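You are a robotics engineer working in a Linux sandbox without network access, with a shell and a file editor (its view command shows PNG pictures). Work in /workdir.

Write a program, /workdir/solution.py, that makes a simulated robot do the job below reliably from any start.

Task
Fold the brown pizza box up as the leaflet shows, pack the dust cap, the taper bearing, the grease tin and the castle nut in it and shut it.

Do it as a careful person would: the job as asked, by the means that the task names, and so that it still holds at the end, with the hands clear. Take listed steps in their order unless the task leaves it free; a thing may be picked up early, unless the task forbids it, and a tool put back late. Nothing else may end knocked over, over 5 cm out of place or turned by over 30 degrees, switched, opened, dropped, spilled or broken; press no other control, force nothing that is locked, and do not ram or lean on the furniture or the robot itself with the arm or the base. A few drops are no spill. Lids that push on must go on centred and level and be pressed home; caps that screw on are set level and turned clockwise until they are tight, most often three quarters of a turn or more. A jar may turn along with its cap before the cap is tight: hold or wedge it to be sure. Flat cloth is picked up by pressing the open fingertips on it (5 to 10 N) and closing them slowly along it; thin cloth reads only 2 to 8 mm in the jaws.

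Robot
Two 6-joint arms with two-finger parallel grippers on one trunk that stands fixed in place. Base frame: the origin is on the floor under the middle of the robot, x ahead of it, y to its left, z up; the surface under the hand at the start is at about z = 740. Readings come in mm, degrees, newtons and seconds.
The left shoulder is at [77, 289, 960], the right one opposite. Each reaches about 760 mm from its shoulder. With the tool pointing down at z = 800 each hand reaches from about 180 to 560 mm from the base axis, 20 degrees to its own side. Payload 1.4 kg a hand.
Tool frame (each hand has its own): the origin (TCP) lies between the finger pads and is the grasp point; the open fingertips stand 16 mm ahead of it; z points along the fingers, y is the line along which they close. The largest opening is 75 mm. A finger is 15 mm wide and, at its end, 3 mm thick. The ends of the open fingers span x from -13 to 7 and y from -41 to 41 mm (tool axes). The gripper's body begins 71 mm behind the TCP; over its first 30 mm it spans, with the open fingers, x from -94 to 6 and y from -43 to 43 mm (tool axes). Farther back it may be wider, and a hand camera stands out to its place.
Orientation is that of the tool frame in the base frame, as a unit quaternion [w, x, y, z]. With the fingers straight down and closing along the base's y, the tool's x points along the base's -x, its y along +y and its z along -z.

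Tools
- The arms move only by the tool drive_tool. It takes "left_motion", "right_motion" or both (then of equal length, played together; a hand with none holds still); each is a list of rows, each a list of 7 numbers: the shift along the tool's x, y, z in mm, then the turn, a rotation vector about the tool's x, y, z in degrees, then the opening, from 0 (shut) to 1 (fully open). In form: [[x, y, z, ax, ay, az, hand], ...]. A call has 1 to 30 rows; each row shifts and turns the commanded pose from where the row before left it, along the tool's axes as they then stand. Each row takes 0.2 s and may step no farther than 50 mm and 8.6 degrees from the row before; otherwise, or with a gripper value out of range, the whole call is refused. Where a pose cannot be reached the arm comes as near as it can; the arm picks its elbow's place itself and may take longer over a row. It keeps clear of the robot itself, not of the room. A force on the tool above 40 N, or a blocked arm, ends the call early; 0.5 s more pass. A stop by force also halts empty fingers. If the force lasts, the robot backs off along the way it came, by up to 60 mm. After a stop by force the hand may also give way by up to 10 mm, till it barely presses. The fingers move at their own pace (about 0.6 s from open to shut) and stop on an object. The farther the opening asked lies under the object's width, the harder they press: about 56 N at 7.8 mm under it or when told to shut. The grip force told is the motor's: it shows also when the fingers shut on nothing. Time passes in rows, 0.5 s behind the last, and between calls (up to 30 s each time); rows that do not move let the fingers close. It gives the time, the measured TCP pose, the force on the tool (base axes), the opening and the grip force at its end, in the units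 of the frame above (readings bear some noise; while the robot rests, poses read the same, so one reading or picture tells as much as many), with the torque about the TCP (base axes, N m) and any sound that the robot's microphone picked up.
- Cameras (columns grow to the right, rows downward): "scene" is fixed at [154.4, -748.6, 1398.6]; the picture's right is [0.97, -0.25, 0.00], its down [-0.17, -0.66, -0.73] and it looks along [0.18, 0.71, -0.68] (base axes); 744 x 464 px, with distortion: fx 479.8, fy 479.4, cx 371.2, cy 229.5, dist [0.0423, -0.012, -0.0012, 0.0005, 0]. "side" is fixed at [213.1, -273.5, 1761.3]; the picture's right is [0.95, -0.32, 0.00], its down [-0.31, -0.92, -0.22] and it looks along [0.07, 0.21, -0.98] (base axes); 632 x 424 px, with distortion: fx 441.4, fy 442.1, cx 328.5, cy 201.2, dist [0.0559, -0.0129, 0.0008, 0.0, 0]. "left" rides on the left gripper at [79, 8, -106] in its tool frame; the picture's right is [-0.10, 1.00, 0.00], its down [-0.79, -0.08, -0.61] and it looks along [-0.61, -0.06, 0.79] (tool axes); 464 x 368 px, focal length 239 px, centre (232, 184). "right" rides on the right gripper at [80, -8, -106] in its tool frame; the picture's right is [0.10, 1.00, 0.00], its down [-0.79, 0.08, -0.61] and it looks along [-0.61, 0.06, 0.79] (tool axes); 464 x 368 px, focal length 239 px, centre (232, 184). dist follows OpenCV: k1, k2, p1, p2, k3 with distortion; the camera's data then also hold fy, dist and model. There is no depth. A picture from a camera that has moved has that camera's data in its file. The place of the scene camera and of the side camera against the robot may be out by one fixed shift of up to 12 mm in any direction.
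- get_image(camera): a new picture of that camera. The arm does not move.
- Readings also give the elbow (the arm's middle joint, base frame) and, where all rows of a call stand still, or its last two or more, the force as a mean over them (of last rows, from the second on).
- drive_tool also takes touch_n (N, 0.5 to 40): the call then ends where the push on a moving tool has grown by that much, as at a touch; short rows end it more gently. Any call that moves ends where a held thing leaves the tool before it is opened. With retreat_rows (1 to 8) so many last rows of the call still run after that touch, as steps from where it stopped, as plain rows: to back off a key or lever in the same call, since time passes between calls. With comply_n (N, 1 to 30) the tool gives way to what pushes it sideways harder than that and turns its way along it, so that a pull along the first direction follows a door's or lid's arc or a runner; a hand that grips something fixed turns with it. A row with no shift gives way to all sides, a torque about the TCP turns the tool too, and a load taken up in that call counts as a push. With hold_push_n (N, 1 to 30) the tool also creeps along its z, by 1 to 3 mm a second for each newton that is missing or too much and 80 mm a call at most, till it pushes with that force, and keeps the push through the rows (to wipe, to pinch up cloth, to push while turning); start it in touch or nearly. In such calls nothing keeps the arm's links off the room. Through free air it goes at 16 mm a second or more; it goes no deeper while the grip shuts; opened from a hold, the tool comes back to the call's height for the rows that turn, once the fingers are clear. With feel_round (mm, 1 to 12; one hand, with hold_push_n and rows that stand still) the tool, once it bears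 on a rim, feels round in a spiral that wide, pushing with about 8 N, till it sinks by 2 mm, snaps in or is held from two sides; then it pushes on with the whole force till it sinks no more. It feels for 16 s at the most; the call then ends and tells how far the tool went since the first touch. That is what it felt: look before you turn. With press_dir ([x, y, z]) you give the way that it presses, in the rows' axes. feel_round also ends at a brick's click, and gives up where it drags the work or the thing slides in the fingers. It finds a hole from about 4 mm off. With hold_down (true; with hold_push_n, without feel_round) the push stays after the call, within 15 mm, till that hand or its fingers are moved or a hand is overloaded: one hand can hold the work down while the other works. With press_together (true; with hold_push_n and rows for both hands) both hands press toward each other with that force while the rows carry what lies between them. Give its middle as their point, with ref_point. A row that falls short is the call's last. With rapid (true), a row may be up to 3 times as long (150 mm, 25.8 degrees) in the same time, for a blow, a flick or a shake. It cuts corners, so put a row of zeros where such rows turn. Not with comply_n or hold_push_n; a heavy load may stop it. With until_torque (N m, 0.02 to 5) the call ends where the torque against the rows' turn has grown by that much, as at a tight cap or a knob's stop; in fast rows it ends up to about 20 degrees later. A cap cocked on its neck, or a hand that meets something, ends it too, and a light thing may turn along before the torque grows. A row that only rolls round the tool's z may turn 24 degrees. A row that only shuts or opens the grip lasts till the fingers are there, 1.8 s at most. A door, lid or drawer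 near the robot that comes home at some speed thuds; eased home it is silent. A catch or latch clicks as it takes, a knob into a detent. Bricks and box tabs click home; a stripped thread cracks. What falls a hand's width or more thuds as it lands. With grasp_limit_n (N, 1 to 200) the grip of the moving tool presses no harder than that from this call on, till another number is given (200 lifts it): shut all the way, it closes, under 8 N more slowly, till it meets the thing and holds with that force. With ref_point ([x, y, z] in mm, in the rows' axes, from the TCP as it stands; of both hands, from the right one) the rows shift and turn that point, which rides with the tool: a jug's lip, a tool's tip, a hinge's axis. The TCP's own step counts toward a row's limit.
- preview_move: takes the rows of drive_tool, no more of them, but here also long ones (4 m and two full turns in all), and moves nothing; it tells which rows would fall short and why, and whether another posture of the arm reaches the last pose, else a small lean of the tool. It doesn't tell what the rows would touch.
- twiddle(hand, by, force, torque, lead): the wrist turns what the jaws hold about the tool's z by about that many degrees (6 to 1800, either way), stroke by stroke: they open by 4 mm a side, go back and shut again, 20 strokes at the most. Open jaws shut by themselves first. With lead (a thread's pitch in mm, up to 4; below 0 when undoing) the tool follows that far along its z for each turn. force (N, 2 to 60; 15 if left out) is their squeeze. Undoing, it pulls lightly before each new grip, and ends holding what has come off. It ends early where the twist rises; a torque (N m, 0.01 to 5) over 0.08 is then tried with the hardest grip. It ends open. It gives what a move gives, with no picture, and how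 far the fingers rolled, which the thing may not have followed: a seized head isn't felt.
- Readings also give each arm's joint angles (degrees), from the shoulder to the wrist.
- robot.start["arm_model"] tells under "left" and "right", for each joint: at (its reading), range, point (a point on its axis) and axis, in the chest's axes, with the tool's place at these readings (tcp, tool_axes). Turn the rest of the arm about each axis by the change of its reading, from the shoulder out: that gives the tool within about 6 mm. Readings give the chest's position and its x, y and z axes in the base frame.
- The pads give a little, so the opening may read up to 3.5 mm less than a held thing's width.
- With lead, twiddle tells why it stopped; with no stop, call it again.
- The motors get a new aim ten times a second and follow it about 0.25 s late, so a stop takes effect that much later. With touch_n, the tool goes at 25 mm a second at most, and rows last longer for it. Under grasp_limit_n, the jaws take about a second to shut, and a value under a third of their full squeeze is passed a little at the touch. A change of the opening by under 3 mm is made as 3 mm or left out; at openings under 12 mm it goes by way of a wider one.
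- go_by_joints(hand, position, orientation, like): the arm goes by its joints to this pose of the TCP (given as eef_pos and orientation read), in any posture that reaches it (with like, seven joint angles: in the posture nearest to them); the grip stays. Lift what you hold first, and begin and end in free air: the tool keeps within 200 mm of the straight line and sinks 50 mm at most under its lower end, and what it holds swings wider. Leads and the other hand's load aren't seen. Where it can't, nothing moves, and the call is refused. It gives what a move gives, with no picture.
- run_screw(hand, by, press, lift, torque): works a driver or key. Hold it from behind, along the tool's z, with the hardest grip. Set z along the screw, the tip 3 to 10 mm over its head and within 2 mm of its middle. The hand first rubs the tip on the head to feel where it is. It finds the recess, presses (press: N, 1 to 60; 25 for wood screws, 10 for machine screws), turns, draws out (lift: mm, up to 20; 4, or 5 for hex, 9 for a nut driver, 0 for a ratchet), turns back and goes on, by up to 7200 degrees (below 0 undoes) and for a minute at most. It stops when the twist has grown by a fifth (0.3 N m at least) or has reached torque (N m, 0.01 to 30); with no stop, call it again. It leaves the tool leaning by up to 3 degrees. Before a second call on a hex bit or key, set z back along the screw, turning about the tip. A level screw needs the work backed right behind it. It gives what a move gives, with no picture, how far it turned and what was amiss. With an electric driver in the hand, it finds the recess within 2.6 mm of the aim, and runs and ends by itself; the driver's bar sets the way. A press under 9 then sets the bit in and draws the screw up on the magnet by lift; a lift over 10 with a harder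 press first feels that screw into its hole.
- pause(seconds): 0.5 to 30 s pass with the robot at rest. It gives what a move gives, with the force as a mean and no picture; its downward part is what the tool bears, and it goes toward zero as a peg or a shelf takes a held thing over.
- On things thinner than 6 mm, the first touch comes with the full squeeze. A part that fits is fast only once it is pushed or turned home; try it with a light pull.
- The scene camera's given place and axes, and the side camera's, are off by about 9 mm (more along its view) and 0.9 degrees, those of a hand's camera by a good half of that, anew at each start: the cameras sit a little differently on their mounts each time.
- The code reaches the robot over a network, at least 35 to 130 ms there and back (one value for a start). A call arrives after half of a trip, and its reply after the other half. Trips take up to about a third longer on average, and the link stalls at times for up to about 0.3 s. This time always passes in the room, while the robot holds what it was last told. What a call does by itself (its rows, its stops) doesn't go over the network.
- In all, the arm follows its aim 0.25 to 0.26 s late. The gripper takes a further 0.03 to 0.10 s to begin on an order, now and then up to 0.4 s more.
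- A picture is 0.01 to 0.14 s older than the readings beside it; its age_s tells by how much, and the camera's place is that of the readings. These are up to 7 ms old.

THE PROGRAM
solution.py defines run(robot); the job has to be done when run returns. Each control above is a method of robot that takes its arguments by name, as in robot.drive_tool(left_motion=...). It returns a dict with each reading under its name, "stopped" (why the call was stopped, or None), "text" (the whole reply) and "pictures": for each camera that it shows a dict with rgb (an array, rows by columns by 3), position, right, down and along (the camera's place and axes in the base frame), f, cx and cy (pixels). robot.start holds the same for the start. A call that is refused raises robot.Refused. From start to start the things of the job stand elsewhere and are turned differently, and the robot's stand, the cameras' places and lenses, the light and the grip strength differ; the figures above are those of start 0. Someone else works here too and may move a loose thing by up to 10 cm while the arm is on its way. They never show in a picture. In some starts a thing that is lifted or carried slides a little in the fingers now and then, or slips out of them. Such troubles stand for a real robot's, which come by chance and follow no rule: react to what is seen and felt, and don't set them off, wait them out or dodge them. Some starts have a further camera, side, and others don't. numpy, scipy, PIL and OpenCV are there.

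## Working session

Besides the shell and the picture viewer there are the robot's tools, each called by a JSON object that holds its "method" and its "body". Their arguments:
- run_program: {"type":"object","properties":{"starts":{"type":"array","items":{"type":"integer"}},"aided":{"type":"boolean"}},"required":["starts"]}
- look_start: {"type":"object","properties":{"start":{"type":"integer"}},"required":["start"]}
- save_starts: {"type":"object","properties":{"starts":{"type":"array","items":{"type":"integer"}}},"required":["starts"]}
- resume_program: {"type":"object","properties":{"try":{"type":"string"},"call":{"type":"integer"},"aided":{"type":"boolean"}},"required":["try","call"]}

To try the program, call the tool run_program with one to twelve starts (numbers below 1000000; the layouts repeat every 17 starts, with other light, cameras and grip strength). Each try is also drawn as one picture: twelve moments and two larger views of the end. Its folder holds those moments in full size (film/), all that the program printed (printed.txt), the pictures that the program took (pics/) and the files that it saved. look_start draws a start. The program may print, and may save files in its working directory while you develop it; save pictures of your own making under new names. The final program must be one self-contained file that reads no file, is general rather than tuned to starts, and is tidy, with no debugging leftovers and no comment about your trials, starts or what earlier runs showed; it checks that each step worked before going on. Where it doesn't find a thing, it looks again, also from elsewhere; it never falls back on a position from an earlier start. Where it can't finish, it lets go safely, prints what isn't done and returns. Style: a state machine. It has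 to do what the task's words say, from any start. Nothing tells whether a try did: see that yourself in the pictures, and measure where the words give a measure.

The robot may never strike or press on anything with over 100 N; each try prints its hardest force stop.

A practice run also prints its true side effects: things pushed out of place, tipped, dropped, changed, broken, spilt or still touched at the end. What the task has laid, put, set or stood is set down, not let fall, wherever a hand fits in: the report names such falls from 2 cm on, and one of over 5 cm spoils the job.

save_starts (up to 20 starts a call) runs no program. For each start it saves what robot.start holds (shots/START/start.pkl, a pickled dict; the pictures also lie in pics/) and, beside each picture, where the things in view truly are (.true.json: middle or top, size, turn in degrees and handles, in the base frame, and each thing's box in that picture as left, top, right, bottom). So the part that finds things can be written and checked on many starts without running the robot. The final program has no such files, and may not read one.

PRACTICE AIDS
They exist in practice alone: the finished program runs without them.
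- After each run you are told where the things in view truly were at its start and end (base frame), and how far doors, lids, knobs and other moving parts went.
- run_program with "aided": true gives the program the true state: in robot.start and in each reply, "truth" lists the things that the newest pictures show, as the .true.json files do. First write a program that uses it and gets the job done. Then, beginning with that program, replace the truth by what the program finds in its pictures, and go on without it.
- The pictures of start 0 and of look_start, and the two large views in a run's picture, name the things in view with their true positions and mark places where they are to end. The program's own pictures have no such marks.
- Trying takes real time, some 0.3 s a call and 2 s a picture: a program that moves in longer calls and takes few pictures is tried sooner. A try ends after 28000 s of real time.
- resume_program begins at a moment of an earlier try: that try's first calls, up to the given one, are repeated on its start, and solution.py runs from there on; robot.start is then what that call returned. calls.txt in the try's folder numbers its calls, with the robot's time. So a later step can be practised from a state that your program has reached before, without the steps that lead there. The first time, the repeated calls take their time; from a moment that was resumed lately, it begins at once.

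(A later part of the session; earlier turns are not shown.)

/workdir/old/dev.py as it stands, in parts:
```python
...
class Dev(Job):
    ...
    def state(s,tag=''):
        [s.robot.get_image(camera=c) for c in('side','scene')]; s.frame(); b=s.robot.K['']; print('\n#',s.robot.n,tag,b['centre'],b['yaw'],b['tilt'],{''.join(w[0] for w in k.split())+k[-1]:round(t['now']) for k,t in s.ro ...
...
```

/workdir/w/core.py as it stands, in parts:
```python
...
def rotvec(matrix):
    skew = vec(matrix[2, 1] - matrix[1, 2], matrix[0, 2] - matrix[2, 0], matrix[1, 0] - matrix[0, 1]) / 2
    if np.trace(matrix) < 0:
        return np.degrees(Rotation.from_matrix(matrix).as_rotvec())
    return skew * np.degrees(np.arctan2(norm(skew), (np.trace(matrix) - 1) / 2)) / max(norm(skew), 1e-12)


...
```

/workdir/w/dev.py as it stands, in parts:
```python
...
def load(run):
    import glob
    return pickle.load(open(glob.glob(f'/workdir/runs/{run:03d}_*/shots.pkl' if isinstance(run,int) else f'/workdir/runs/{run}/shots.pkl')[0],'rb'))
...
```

```bash
cd /workdir; cat > w/drift.py <<'EOF'
import sys,gzip; sys.path.insert(0,'/workdir/w')
from dev import *
for run in sys.argv[1:]:
    D=pickle.load(gzip.open(f'/workdir/runs/{run}/points.pkl.gz')); print(run)
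    for n in sorted(D['points']):
        keep,state,*_=pickle.loads(D['points'][n])
        print(' ',n,state[:6],*[f"{a.name[0]}{'*' if a.holds else ' '}{np.round(a.reading[0]-a.command[0]).astype(int)} {np.round(rotvec(a.reading[1]@a.command[1].T),1)}" for a in keep['body'].arms])
EOF
export OMP_NUM_THREADS=1; python3 w/drift.py 094_start42 094_start44
```

```text
094_start42
  0 findin l [0 0 0] [0. 0. 0.] r [0 0 0] [0. 0. 0.]
  75 cleari l [-1  0  1] [-0.3  0.2  0.3] r [-1  1  0] [ 0.1  0.1 -0.4]
  85 cleari l [ 0  0 -3] [-0.1  0.2  0.1] r [ 2 -1  0] [ 0.  -0.2  0.2]
  102 cleari l [ 0  0 -3] [-0.3  0.5 -0.4] r [0 0 3] [-0.1  0.1  0.3]
  117 cleari l [1 1 0] [-0.2  0.2  0.3] r [ 2 -1 -2] [-0.   0.1  0.1]
  131 placin l [1 1 0] [-0.2  0.2  0.2] r [ 1 -2  0] [-0.2  0.2  0.1]
  142 placin l [ 1 -1 -1] [-0.3 -0.1 -0.9] r [ 0 -2 -1] [-0.5 -0.1  0.3]
  170 placin l [ 1  1 -1] [-0.2  0.  -0.6] r [0 0 1] [-0.3 -0.2 -0.1]
  194 placin l [ 2  1 -1] [-0.2  0.3 -0.7] r [ 2 -2 -1] [ 0.1 -0.2 -0.1]
  237 sides l [1 1 0] [ 0.2 -0.2 -0.1] r [ 1 -1  1] [-0.3 -0.   0.5]
  245 sides l [1 1 0] [ 0.  -0.1  0. ] r [-2 -2  0] [-0.1  0.4  0.7]
  255 sides l [ 1  1 -2] [-0.2  0.  -0.6] r [ 1 -1  2] [-0.2 -0.   0.1]
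  282 sides l [-2  0  0] [-0.5  0.6 -0.1] r [ 0 -1  1] [-0.7 -0.1  0.1]
  293 sides l [1 1 0] [-0.4 -0.2 -0.7] r [1 1 2] [ 0.1 -0.1 -0.1]
  303 sides l [-2 -2  0] [-0.4  0.3 -0. ] r [-1  0  0] [ 0.1 -0.3  0.8]
  314 sides l [0 0 1] [-0.3 -0.  -0.5] r [ 2 -1  2] [ 0.2 -0.2  0.1]
  340 sides l [-2 -1  0] [-0.3  0.5 -0.1] r [-2  0  0] [-0.9  0.   0.3]
  351 ears l [2 0 2] [-0.4  0.1 -0.7] r [1 0 1] [0.1 0.  0.3]
  377 ears l [-1 -1  2] [-0.3  0.4 -0.1] r [0 1 1] [-0.1  0.   0.6]
  388 ears l [3 0 1] [-0.6 -0.1 -0.7] r [1 2 2] [-0.   0.1  0.3]
  414 ears l [-1  1  1] [-0.   0.2 -0.1] r [-1  1  1] [-0.2  0.1  0.3]
  425 front_ l [2 1 2] [-0.5  0.  -0.6] r [3 1 0] [ 0.1 -0.3 -0.2]
  437 front_ l [-1  2  1] [ 0.3  0.2 -0.3] r [ 0  1 -1] [-0.1 -0.2  0.4]
  448 front_ l [2 0 3] [-0.2 -0.1 -0.9] r [1 1 2] [-0.1 -0.2  0.1]
  470 back_w l [-3  1  5] [1.2 0.5 0.2] r [ 0  1 -4] [ 0.3  0.2 -0.1]
  480 back_w l [-2  0  4] [ 1.3  0.6 -0.1] r [ 0  0 -1] [ 0.2 -0.3 -0.3]
  493 back_w l [-2  0 -1] [2.  1.1 0.5] r*[-1  0  1] [-0.1  0.1 -0.2]
  501 wings l [-3 -1  5] [1.6 0.8 0.4] r*[0 0 1] [-0.1  0.1 -0.1]
  508 wings l [ 0  0 -3] [1.7 0.5 0.6] r*[-1  1  1] [ 0.1  0.2 -0.1]
  516 wings l [-3 -1  4] [1.9 0.7 0.5] r*[-1  1  1] [ 0.1  0.2 -0.1]
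  523 wings l [ 0 -3 -3] [1.4 1.  0.5] r*[-1  1  1] [0.1 0.2 0.1]
  531 flap l [-4 -2  4] [1.8 0.6 0.5] r*[-1  1  1] [0.  0.2 0.1]
  540 flap l [-2  0  5] [ 2.   0.8 -0.1] r*[ 0 -1  1] [0.3 0.  0.5]
  546 flap l [-3  2 -1] [1.9 0.8 0.6] r*[0 0 1] [0.2 0.  0.3]
  554 flap l [-3 -2  5] [ 1.5  0.9 -0.2] r*[0 0 1] [0.2 0.  0.3]
  555 packin l [-3 -2  5] [ 1.3  0.9 -0.2] r [-1 -1 -3] [0.1 0.1 0.2]
  569 packin l [-3 -2  5] [ 1.4  0.8 -0.2] r [ 0 -1 -2] [ 0.3  0.2 -0.1]
  584 packin l [-4 -2  5] [ 1.4  0.8 -0.1] r [-1 -1 -1] [ 0.   0.2 -0.2]
  599 packin l [-3  5 -9] [1.7 0.4 0.5] r [-2 -2 -2] [ 0.   0.  -0.3]
  614 packin l [-2  4 -9] [1.6 0.6 0.6] r [-2 -2 -2] [ 0.   0.  -0.3]
  624 shutti l [-3 -3  3] [ 1.3  0.8 -0.2] r [ 0 -1 -2] [ 0.4 -0.2  0.2]
  639 shutti l [-3  2 -6] [1.7 1.  0.5] r [ 3 -2 -3] [-0.3 -0.1  0.1]
  650 shutti l [-1 -1  5] [ 1.2  0.5 -0.6] r [2 1 0] [ 0.3 -0.4 -0.3]
  654 shutti l [-1 -1  5] [ 1.3  0.5 -0.4] r [-1 -1 -3] [-0.1  0.4 -0.2]
  664 shutti l [-1 -3  4] [ 1.4  0.6 -0.1] r [ 0  1 -2] [ 0.2 -0.4 -0.2]
094_start44
  0 findin l [0 0 0] [0. 0. 0.] r [0 0 0] [0. 0. 0.]
  75 cleari l [0 0 2] [-0.2  0.1  0.1] r [1 2 0] [-0.  -0.1 -0.5]
  89 cleari l [0 0 2] [-0.2  0.1  0.1] r [ 1 -1 -3] [-0.4 -0.2  0.2]
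  104 cleari l [ 0 -1 -1] [ 0.1  0.3 -0. ] r [2 2 1] [ 0.  -0.2 -0.3]
  118 placin l [ 0  0 -3] [-0.1  0.1  0.1] r [2 2 1] [-0.  -0.1 -0.3]
  128 placin l [2 0 3] [-0.1 -0.1 -0.5] r [ 3 -1  1] [ 0.1 -0.2 -0.6]
  156 placin l [ 0 -1  2] [-0.3 -0.2 -0.6] r [1 4 0] [ 0.2 -0.2 -0.5]
  182 placin l [ 3 -2  2] [-0.3 -0.1 -0.5] r [ 0  1 -1] [-0.1 -0.3 -0.6]
  225 sides l [ 1 -2 -1] [0.3 0.  0.2] r [0 0 0] [-0.2 -0.1  0.1]
  232 sides l [ 2 -1  0] [ 0.4 -0.1  0.2] r [ 2  1 -1] [0.2 0.5 0. ]
  242 sides l [ 4 -1  2] [-0.2 -0.1 -0.5] r [ 0 -1 -1] [ 0.1 -0.2 -0.5]
  269 sides l [ 1 -3  2] [-0.1  0.1 -0. ] r [ 2  2 -1] [-0.1 -0.1 -0.3]
  280 sides l [ 3 -2  2] [-0.3 -0.1 -0.3] r [0 2 2] [ 0.  -0.2 -0.6]
  290 sides l [ 1 -4  1] [-0.2  0.2 -0. ] r [0 1 0] [-0.2 -0.2  0. ]
  301 sides l [ 2 -2  0] [-0.2 -0.  -0.3] r [ 1  2 -1] [ 0.2 -0.3 -0.2]
  326 sides l [3 0 2] [0.1 0.7 0. ] r [ 0  0 -1] [-0.4 -0.1 -0.1]
  337 ears l [ 5 -3  1] [-0.3 -0.1 -0.3] r [2 1 0] [ 0.  -0.3 -0.5]
  362 ears l [ 0 -1  1] [0.  0.3 0.1] r [ 0 -1 -3] [-0.3 -0.2  0.3]
  373 ears l [ 5 -1  1] [-0.2 -0.  -0.2] r [ 2  2 -1] [-0.1 -0.5 -0. ]
  397 ears l [ 2 -1  0] [-0.3 -0.  -0.3] r [ 1  0 -3] [ 0.1 -0.  -0.1]
  408 front_ l [ 4 -1  2] [-0.2 -0.2 -0.3] r [ 2  2 -1] [-0.  -0.1 -0.5]
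  419 front_ l [ 1 -3  1] [ 0.  -0.1  0.1] r [0 1 1] [ 0.2 -0.   0.1]
  430 front_ l [ 4 -1  0] [-0.   0.1 -0.3] r [1 2 1] [-0.1 -0.3 -0.4]
  451 back_w l [-1  1  5] [1.3 0.6 0.1] r [ 0  1 -1] [ 0.4 -0.  -0.1]
  461 back_w l [-2 -2  5] [ 1.   0.4 -0. ] r [ 1  3 -1] [ 0.1 -0.  -0.4]
  474 back_w l [-1  1  1] [1.7 0.5 0.3] r*[-1  1  1] [ 0.  -0.  -0.4]
  482 wings l [-1 -1  5] [1.5 0.6 0.1] r*[0 1 1] [ 0.  -0.  -0.4]
  489 wings l [-1 -3 -2] [1.6 0.4 0.2] r*[0 2 1] [ 0.3  0.1 -0. ]
  497 wings l [-6 -3  4] [1.7 0.5 0.3] r*[0 2 1] [ 0.3  0.1 -0. ]
  504 wings l [-2 -1 -3] [1.7 0.8 0.5] r*[0 2 2] [0.4 0.2 0.4]
  512 flap l [-3 -1  5] [1.7 0.3 0.6] r*[0 2 2] [0.4 0.2 0.3]
  521 flap l [-5 -3  7] [ 1.4  0.8 -0. ] r*[1 0 1] [0.3 0.1 0.9]
  527 flap l [-5  1  0] [1.6 0.4 0.6] r*[1 0 1] [0.4 0.1 0.7]
  535 flap l [-4 -1  4] [ 1.   0.7 -0.3] r*[1 0 1] [0.3 0.1 0.6]
  536 packin l [-4 -1  4] [ 1.1  0.8 -0.3] r [ 0 -1  0] [ 0.3 -0.   0.4]
  551 packin l [-4 -1  4] [ 1.   0.7 -0.2] r [-1  0 -3] [0.2 0.1 0. ]
  563 packin l [0 0 0] [-0.  0.  0.] r [-1  0  0] [ 0.   0.1 -0. ]
  574 packin l [ 0 -1  1] [-0.1  0.2 -0.3] r [0 1 1] [ 0.3 -0.2 -0.1]
  590 packin l [ 0 -1  1] [-0.1  0.2 -0.3] r [-1 -2 -2] [-0.2  0.1 -0.2]
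  606 packin l [-1  2 -4] [0.  0.1 0.3] r [2 0 1] [ 0.  -0.2 -0.1]
  622 packin l [-1  3 -3] [0.1 0.1 0.1] r [1 0 1] [ 0.  -0.1 -0.1]
  632 shutti l [ 0  0 -1] [ 0.   0.3 -0.4] r [ 0  3 -2] [ 0.4 -0.1  0.1]
  647 shutti l [ 0  3 -1] [ 0.3 -0.   0.1] r [ 0 -3 -1] [-0.3 -0.   0.1]
  658 shutti l [ 2  1 -2] [-0.1 -0.2 -0.3] r [0 2 0] [ 0.2 -0.1 -0.4]
  662 shutti l [ 1  1 -2] [-0.1 -0.2 -0.3] r [-1  0  0] [-0.1  0.1 -0.2]
  672 shutti l [ 1  1 -1] [-0.1  0.1 -0.6] r [ 0  3 -2] [ 0.1 -0.3 -0.1]
```

```bash
cd /workdir; cat solution.py | head -20; wc -l w/core.py w/shape.py w/sight.py w/room.py w/job.py
```

```text
import sys; sys.path.insert(0,'/workdir/w')
from dev import *
def run(robot): play(robot, resume=('095_start42',724), state='shutting', verbose=('all',))
   339 w/core.py
   162 w/shape.py
   357 w/sight.py
   299 w/room.py
   881 w/job.py
  2038 total
```

```bash
cd /workdir; cat w/core.py
```

```text
import re
from collections import Counter

import numpy as np
import cv2
from scipy import ndimage
from scipy.spatial import cKDTree
from scipy.spatial.transform import Rotation

# ---------------------------------------------------------------- geometry

UP = np.array([0.0, 0.0, 1.0])
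LEVEL = np.array([1.0, 1.0, 0.0])


def sin(degrees):
    return np.sin(np.radians(degrees))


def cos(degrees):
    return np.cos(np.radians(degrees))


def tan(degrees):
    return np.tan(np.radians(degrees))


def vec(*values):
    return np.array(values, float)


def slope(degrees):
    return vec(cos(degrees), sin(degrees))


def norm(v):
    return float(np.linalg.norm(v))


def unit(v):
    return np.asarray(v, float) / norm(v)


def limited(v, most):
    return v * min(1.0, most / max(norm(v), 1e-9))


def rotation(rotvec):
    """Matrix of a rotation vector given in degrees."""
    return cv2.Rodrigues(np.radians(np.asarray(rotvec, float)))[0]


def rotvec(matrix):
    skew = vec(matrix[2, 1] - matrix[1, 2], matrix[0, 2] - matrix[2, 0], matrix[1, 0] - matrix[0, 1]) / 2
    if np.trace(matrix) < 0:
        return np.degrees(Rotation.from_matrix(matrix).as_rotvec())
    return skew * np.degrees(np.arctan2(norm(skew), (np.trace(matrix) - 1) / 2)) / max(norm(skew), 1e-12)


def axes(z, x):
    """Tool axes with the fingers along z and the camera side towards x."""
    z = unit(z)
    y = unit(np.cross(z, x))
    return np.column_stack([np.cross(y, z), y, z])


def apart(points, a, b):
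    """How far points lie from the stretch between a and b."""
    shares = np.clip((points - a) @ (b - a) / norm(b - a) ** 2, 0, 1)
    return np.linalg.norm(points - a - shares[:, None] * (b - a), axis=1)


def camera_pose(shot):
    return np.array(shot["position"], float), axes(shot["along"], shot["right"])


class Trouble(Exception):
    """A step has not gone as planned."""


class Hopeless(Trouble):
    """A step has failed too often to be tried again."""


# -------------------------------------------------------------------- arms

JOINTS = [0, 1, 3, 4, 5, 6]
JOINT_STIFFNESS = vec(250, 380, 240, 22, 14.5, 11)  # N m per radian
LEAST_ELBOW = 30.0  # degrees; with a straighter arm the readings cannot be trusted
TIP = vec(0, 0, 16)
OPEN = 75.0
TABLE = 740.0
NO_FORCE = np.zeros(3)
GIVE = vec(0, 0, 2.5)  # the readings lie this much too low once the fingertips bear on something
PLATFORM_FRONT, PLATFORM_LOW, PLATFORM_TOP = 170.0, 800.0, 860.0  # the slab that the arms stand on

# Shapes in the tool's axes, from the fingertips; a ball is x, y, z and a radius. A finger's y counts from its pad.
FINGER_HULL = np.array([(6, 0, 0), (6, 3, 0), (-5, 0, 0), (-5, 3, 0), (6, 0, -74), (6, 28, -74), (-94, 0, -74), (-94, 24, -74)])
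PALM_HULL = np.array([(x, y, z) for x in (-94, 2) for y in (-42, 42) for z in (-83, -110)])
FINGER_BALLS = np.array([(0, 1.5, -5, 6), (-6, 3, -20, 11), (-8, 8, -42, 13), (-34, 8, -48, 14), (-8, 12, -62, 14),
                         (-44, 12, -64, 14), (-78, 12, -74, 14)])
HAND_BALLS = np.array([(x, y, z, 12) for x in (-82, -44, -6) for y in (-40, 0, 40) for z in (-81, -108)]
                      + [(85, 0, -131, 22), (40, 0, -136, 12), (-44, 0, -146, 34), (-44, 0, -181, 38)], float)
CARGO_BALLS = np.array([(x, y, -10, 11) for x, y in ((0, 0), (17, 0), (-17, 0))], float)


def both_fingers(shape, opening):
    shape = shape + np.eye(shape.shape[1])[1] * opening / 2
    return shape, shape * (1 - 2 * np.eye(shape.shape[1])[1])


class Way:
    """A waypoint: the point between the fingertips, tool axes, opening in mm, the force to exert,
    and the pace in mm per row at which it is approached."""

    def __init__(self, tip, turn, grip, force=NO_FORCE, pace=None):
        self.tip, self.turn, self.pace = np.array(tip, float), turn, pace
        self.grip, self.force = float(grip), np.array(force, float)

    def but(self, shift=0.0, **changes):
        values = dict(tip=self.tip + shift, turn=self.turn, grip=self.grip, force=self.force)
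        return Way(**{**values, **changes})

    def towards(self, other, share):
        turn = self.turn @ rotation(rotvec(self.turn.T @ other.turn) * share)
        mix = lambda a, b: a + (b - a) * share
        return Way(mix(self.tip, other.tip), turn, mix(self.grip, other.grip), mix(self.force, other.force))


class Arm:
    """One arm: its kinematics, the errors of its readings, and its springy joints."""

    def __init__(self, start, name):
        model, chest = start["arm_model"][name], np.array(start["chest position"])
        self.name, self.side, self.holds = name, 1 if name == "left" else -1, None
        self.zero = np.array(model["at"])[JOINTS]
        self.limits = np.array(model["range"], float)[JOINTS]
        self.limits[2, 0] = LEAST_ELBOW
        self.points = np.array(model["point"])[JOINTS] + chest
        self.hinges = np.array([unit(axis) for axis in np.array(model["axis"])[JOINTS]])
        self.tcp = np.array(model["tcp"]) + chest
        left, _, right = np.linalg.svd(np.array(model["tool_axes"]).T)
        self.tool = left @ right
        self.berth = 8.0  # mm to be kept from the robot's own body
        self.errors = np.zeros(18)  # joint offsets, shift and turn of the shoulder, shift and turn of the camera
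        self.read(start)
        (tcp, turn), (eye, facing) = self.reading, camera_pose(start["pictures"][name])
        self.mount = (eye - tcp) @ turn - TIP, turn.T @ facing
        self.settle(min(self.width, OPEN))

    def forward(self, joints):
        """TCP, tool axes, and a point and the direction of each joint's axis."""
        turn, shift, points, hinges = np.eye(3), np.zeros(3), [], []
        for point, hinge, angle in zip(self.points, self.hinges, joints - self.zero):
            points.append(turn @ point + shift)
            hinges.append(turn @ hinge)
            step = rotation(hinge * angle)
            shift = turn @ (point - step @ point) + shift
            turn = turn @ step
        return turn @ self.tcp + shift, turn @ self.tool, np.array(points), np.array(hinges)

    def inverse(self, tcp, turn, joints, margin=0.0, rounds=60):
        for _ in range(rounds):
            at, held, points, hinges = self.forward(joints)
            miss = np.r_[tcp - at, 200 * np.radians(rotvec(turn @ held.T))]
            if norm(miss) < 0.03:
                break
            jacobian = np.vstack([np.cross(hinges, at - points).T, 200 * hinges.T])
            step = np.degrees(jacobian.T @ np.linalg.solve(jacobian @ jacobian.T + 25 * np.eye(6), miss))
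            joints = joints + step * min(1.0, 15 / np.abs(step).max())
            joints = np.clip(joints, self.limits[:, 0] + margin, self.limits[:, 1] - margin)
        return joints, norm(miss)

    def true_pose(self, joints, errors=None):
        """Where the fingertips truly are at these joint readings."""
        errors = self.errors if errors is None else errors
        tcp, turn = self.forward(joints + errors[:6])[:2]
        base, shoulder = rotation(errors[9:12]), self.points[0]
        return base @ (tcp + turn @ TIP - shoulder) + shoulder + errors[6:9] + GIVE, base @ turn

    def camera(self, joints, errors=None):
        """Where the hand's camera truly is at these joint readings."""
        errors = self.errors if errors is None else errors
        tip, turn = self.true_pose(joints, errors)
        return tip - GIVE + turn @ (self.mount[0] + errors[12:15]), turn @ rotation(errors[15:18]) @ self.mount[1]

    def joints_for(self, way, near):
        """The joint readings at which the fingertips are truly at a waypoint, and by how much they miss."""
        base, shoulder = rotation(self.errors[9:12]), self.points[0]
        turn = base.T @ way.turn
        tcp = base.T @ (way.tip - GIVE - self.errors[6:9] - shoulder) + shoulder - turn @ TIP
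        joints, miss = self.inverse(tcp, turn, near + self.errors[:6], margin=-10)
        return joints - self.errors[:6], miss

    def tip_jacobian(self, joints):
        tcp, turn, points, hinges = self.forward(joints)
        return np.cross(hinges, tcp + turn @ TIP - points).T / 1000

    def softness(self):
        """How the fingertips yield to a force, in mm per N."""
        jacobian = self.tip_jacobian(self.aim_joints)
        return 1000 * jacobian @ np.diag(1 / JOINT_STIFFNESS) @ jacobian.T

    def read(self, reply):
        w, x, y, z = reply[self.name + "_orientation"]
        self.reading = np.array(reply[self.name + "_eef_pos"]), Rotation.from_quat([x, y, z, w]).as_matrix()
        self.joints = self.inverse(*self.reading, np.array(reply[self.name + "_joint angles"])[JOINTS], -10, 4)[0]
        self.width = reply[self.name + "_width"]
        self.load = np.array(reply[self.name + "_contact_force"])

    def settle(self, grip):
        """Take the measured pose as the commanded one."""
        self.command, self.aim_joints = self.reading, self.joints
        self.aim = Way(*self.true_pose(self.joints), grip)

    @property
    def now(self):
        return Way(*self.true_pose(self.joints), self.width)

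    def leeway(self, ways):
        """The least margin along waypoints: to the joints' limits in degrees, to the platform and to the upper arm."""
        joints, least = self.aim_joints * vec(1, 1, 1, 1, 1, 0), 99.0
        for way in ways:
            joints, miss = self.joints_for(way, joints)
            x, _, z = (way.tip + HAND_BALLS[:, :3] @ way.turn.T).T
            gaps = np.hypot(np.maximum(0, x - PLATFORM_FRONT), z - np.clip(z, PLATFORM_LOW, PLATFORM_TOP))
            tcp, turn, points, _ = self.forward(joints)
            hand, foot = tcp + (TIP + HAND_BALLS[:, :3]) @ turn.T, points[0] * LEVEL + PLATFORM_TOP * UP
            gaps = np.min([gaps, apart(hand, foot, points[1]) - 50, apart(hand, points[1], points[2]) - 46], 0)
            least = min(least, *(joints - self.limits[:, 0] - 2), *(self.limits[:, 1] - joints - 2), 99 - 100 * miss,
                        *(gaps - HAND_BALLS[:, 3] - self.berth) / 2, *(z - HAND_BALLS[:, 3] - TABLE) / 1.5)
        return least

    def balls(self, way, near):
        """Balls that enclose the fingers, the hand, the wrist and the forearm at a waypoint, and the joints there."""
        joints = self.joints_for(way, near)[0]
        tcp, turn, points, _ = self.forward(joints + self.errors[:6])
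        outward = unit(np.cross(turn[:, 2], np.cross(points[4] - points[5], turn[:, 2])))
        motor = points[4] + 28 * outward
        forearm = (np.vstack([np.linspace(points[2], points[3], 6), (points[3] + motor) / 2, motor]) - tcp) @ turn - TIP
        balls = np.vstack([*both_fingers(FINGER_BALLS, self.width if self.holds else way.grip), HAND_BALLS,
                           np.c_[forearm, np.full(8, 40)], CARGO_BALLS[:3 * bool(self.holds)]])
        return np.c_[way.tip + balls[:, :3] @ way.turn.T, balls[:, 3]], joints

    def swing(self, start, end):
        """Waypoints from start to end along which the joints move evenly and the fingertips do not sink."""
        first = self.joints_for(start, self.aim_joints)[0]
        last = self.joints_for(end, first * vec(1, 1, 1, 1, 1, 0))[0]
        count, ways = 1 + int(max(np.abs(last - first).max() / 14, norm(end.tip - start.tip) / 30)), []
        for share in np.arange(1, count) / count:
            tip, turn = self.true_pose(first + share * (last - first))
            tip[2] = max(tip[2], min(start.tip[2], end.tip[2]))
            ways.append(start.towards(end, share).but(tip=tip, turn=turn))
        return ways + [end]

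    def reaches(self, way):
        return self.leeway([way]) > 3

    def solve(self, way, near):
        """Joint readings at a waypoint, and the joint command that exerts its force there."""
        joints, miss = self.joints_for(way, near)
        loaded = joints + np.degrees(self.tip_jacobian(joints).T @ way.force / JOINT_STIFFNESS)
        if miss > 1 or (loaded < self.limits[:, 0] + 1).any() or (loaded > self.limits[:, 1] - 1).any():
            raise Trouble(f"the {self.name} hand cannot reach {way.tip.round()}")
        return joints, loaded


class Body:
    """Moves both arms along waypoints."""

    def __init__(self, robot):
        self.robot = robot
        self.arms = [Arm(robot.start, name) for name in ("left", "right")]
        self.reply = robot.start
        self.clicks = 0

    def other(self, arm):
        return self.arms[arm is self.arms[0]]

    def take(self, reply):
        self.reply = reply
        for arm in self.arms:
            arm.read(reply)
        return reply

    def plan(self, paths, mm, degrees):
        """Rows for each arm with the waypoint that each leads to, and the aim that stands after the last."""
        state = {arm: (arm.aim, arm.aim_joints, arm.command) for arm in paths}
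        rows = []
        for index in range(max(map(len, paths.values()))):
            legs = {arm: (state[arm][0], path[min(index, len(path) - 1)]) for arm, path in paths.items()}
            count = max(max(norm(b.tip - a.tip) / (b.pace or mm), norm(rotvec(a.turn.T @ b.turn)) / degrees,
                            norm(b.force - a.force) / 5) for a, b in legs.values())
            count = max(1, int(np.ceil(count - 0.01)))
            for step in range(1, count + 1):
                goals = {}
                for arm, (a, b) in legs.items():
                    way = a.towards(b, step / count)
                    joints, loaded = arm.solve(way, state[arm][1])
                    goals[arm] = way, joints, arm.forward(loaded)[:2]
                moves = {arm: (goals[arm][2][0] - state[arm][2][0], rotvec(state[arm][2][1].T @ goals[arm][2][1]))
                         for arm in paths}
                parts = 1 + int(max(max(norm(shift) / 48, norm(turn) / 8.4) for shift, turn in moves.values()))
                for part in range(parts):
                    row = {"waypoint": index}
                    for arm, (shift, turn) in moves.items():
                        held = state[arm][2][1] @ rotation(turn * part / parts)
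                        grip = np.clip(goals[arm][0].grip / OPEN, 0, 1)
                        row[arm] = [float(x) for x in (*held.T @ shift / parts, *turn / parts, grip)]
                    rows.append(row)
                state = goals
        return rows, state

    def move(self, paths, mm=30, degrees=7, **options):
        """Play the paths (arm: waypoints) together. A stop raises Trouble."""
        rows, state = self.plan(paths, mm, degrees)
        for first in range(0, len(rows), 30):
            motions = {arm.name + "_motion": [row[arm] for row in rows[first:first + 30]] for arm in paths}
            reply = self.take(self.robot.drive_tool(**motions, **options))
            self.clicks += reply["text"].count("click")
            if reply["stopped"] or "out of reach" in reply["text"]:
                for arm in paths:
                    arm.settle(min(arm.width, OPEN))
                    arm.berth += 6 * ("robot's body" in reply["text"] and arm.berth < 25)
                slip = re.search(r"row (\d+).*left the tool", reply["stopped"] or "")
                if slip and not any(arm.holds for arm in paths):
                    index = rows[first + int(slip.group(1)) - 1]["waypoint"]
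                    rest = {arm: path[min(index, len(path) - 1):] for arm, path in paths.items()}
                    return self.move(rest, mm, degrees, **options)
                for arm in paths if slip else ():
                    arm.holds = None
                raise Trouble(reply["stopped"] or [l for l in reply["text"].split("\n") if "reach" in l][0])
        for arm in paths:
            arm.aim, arm.aim_joints, arm.command = state[arm]

    def correction(self, arm):
        """The added level force that would bring the fingertips to their aim."""
        miss, softness = arm.aim.tip - arm.now.tip, arm.softness()
        return limited(0.9 * np.r_[np.linalg.solve(softness[:2, :2], miss[:2]), 0], 5)
```

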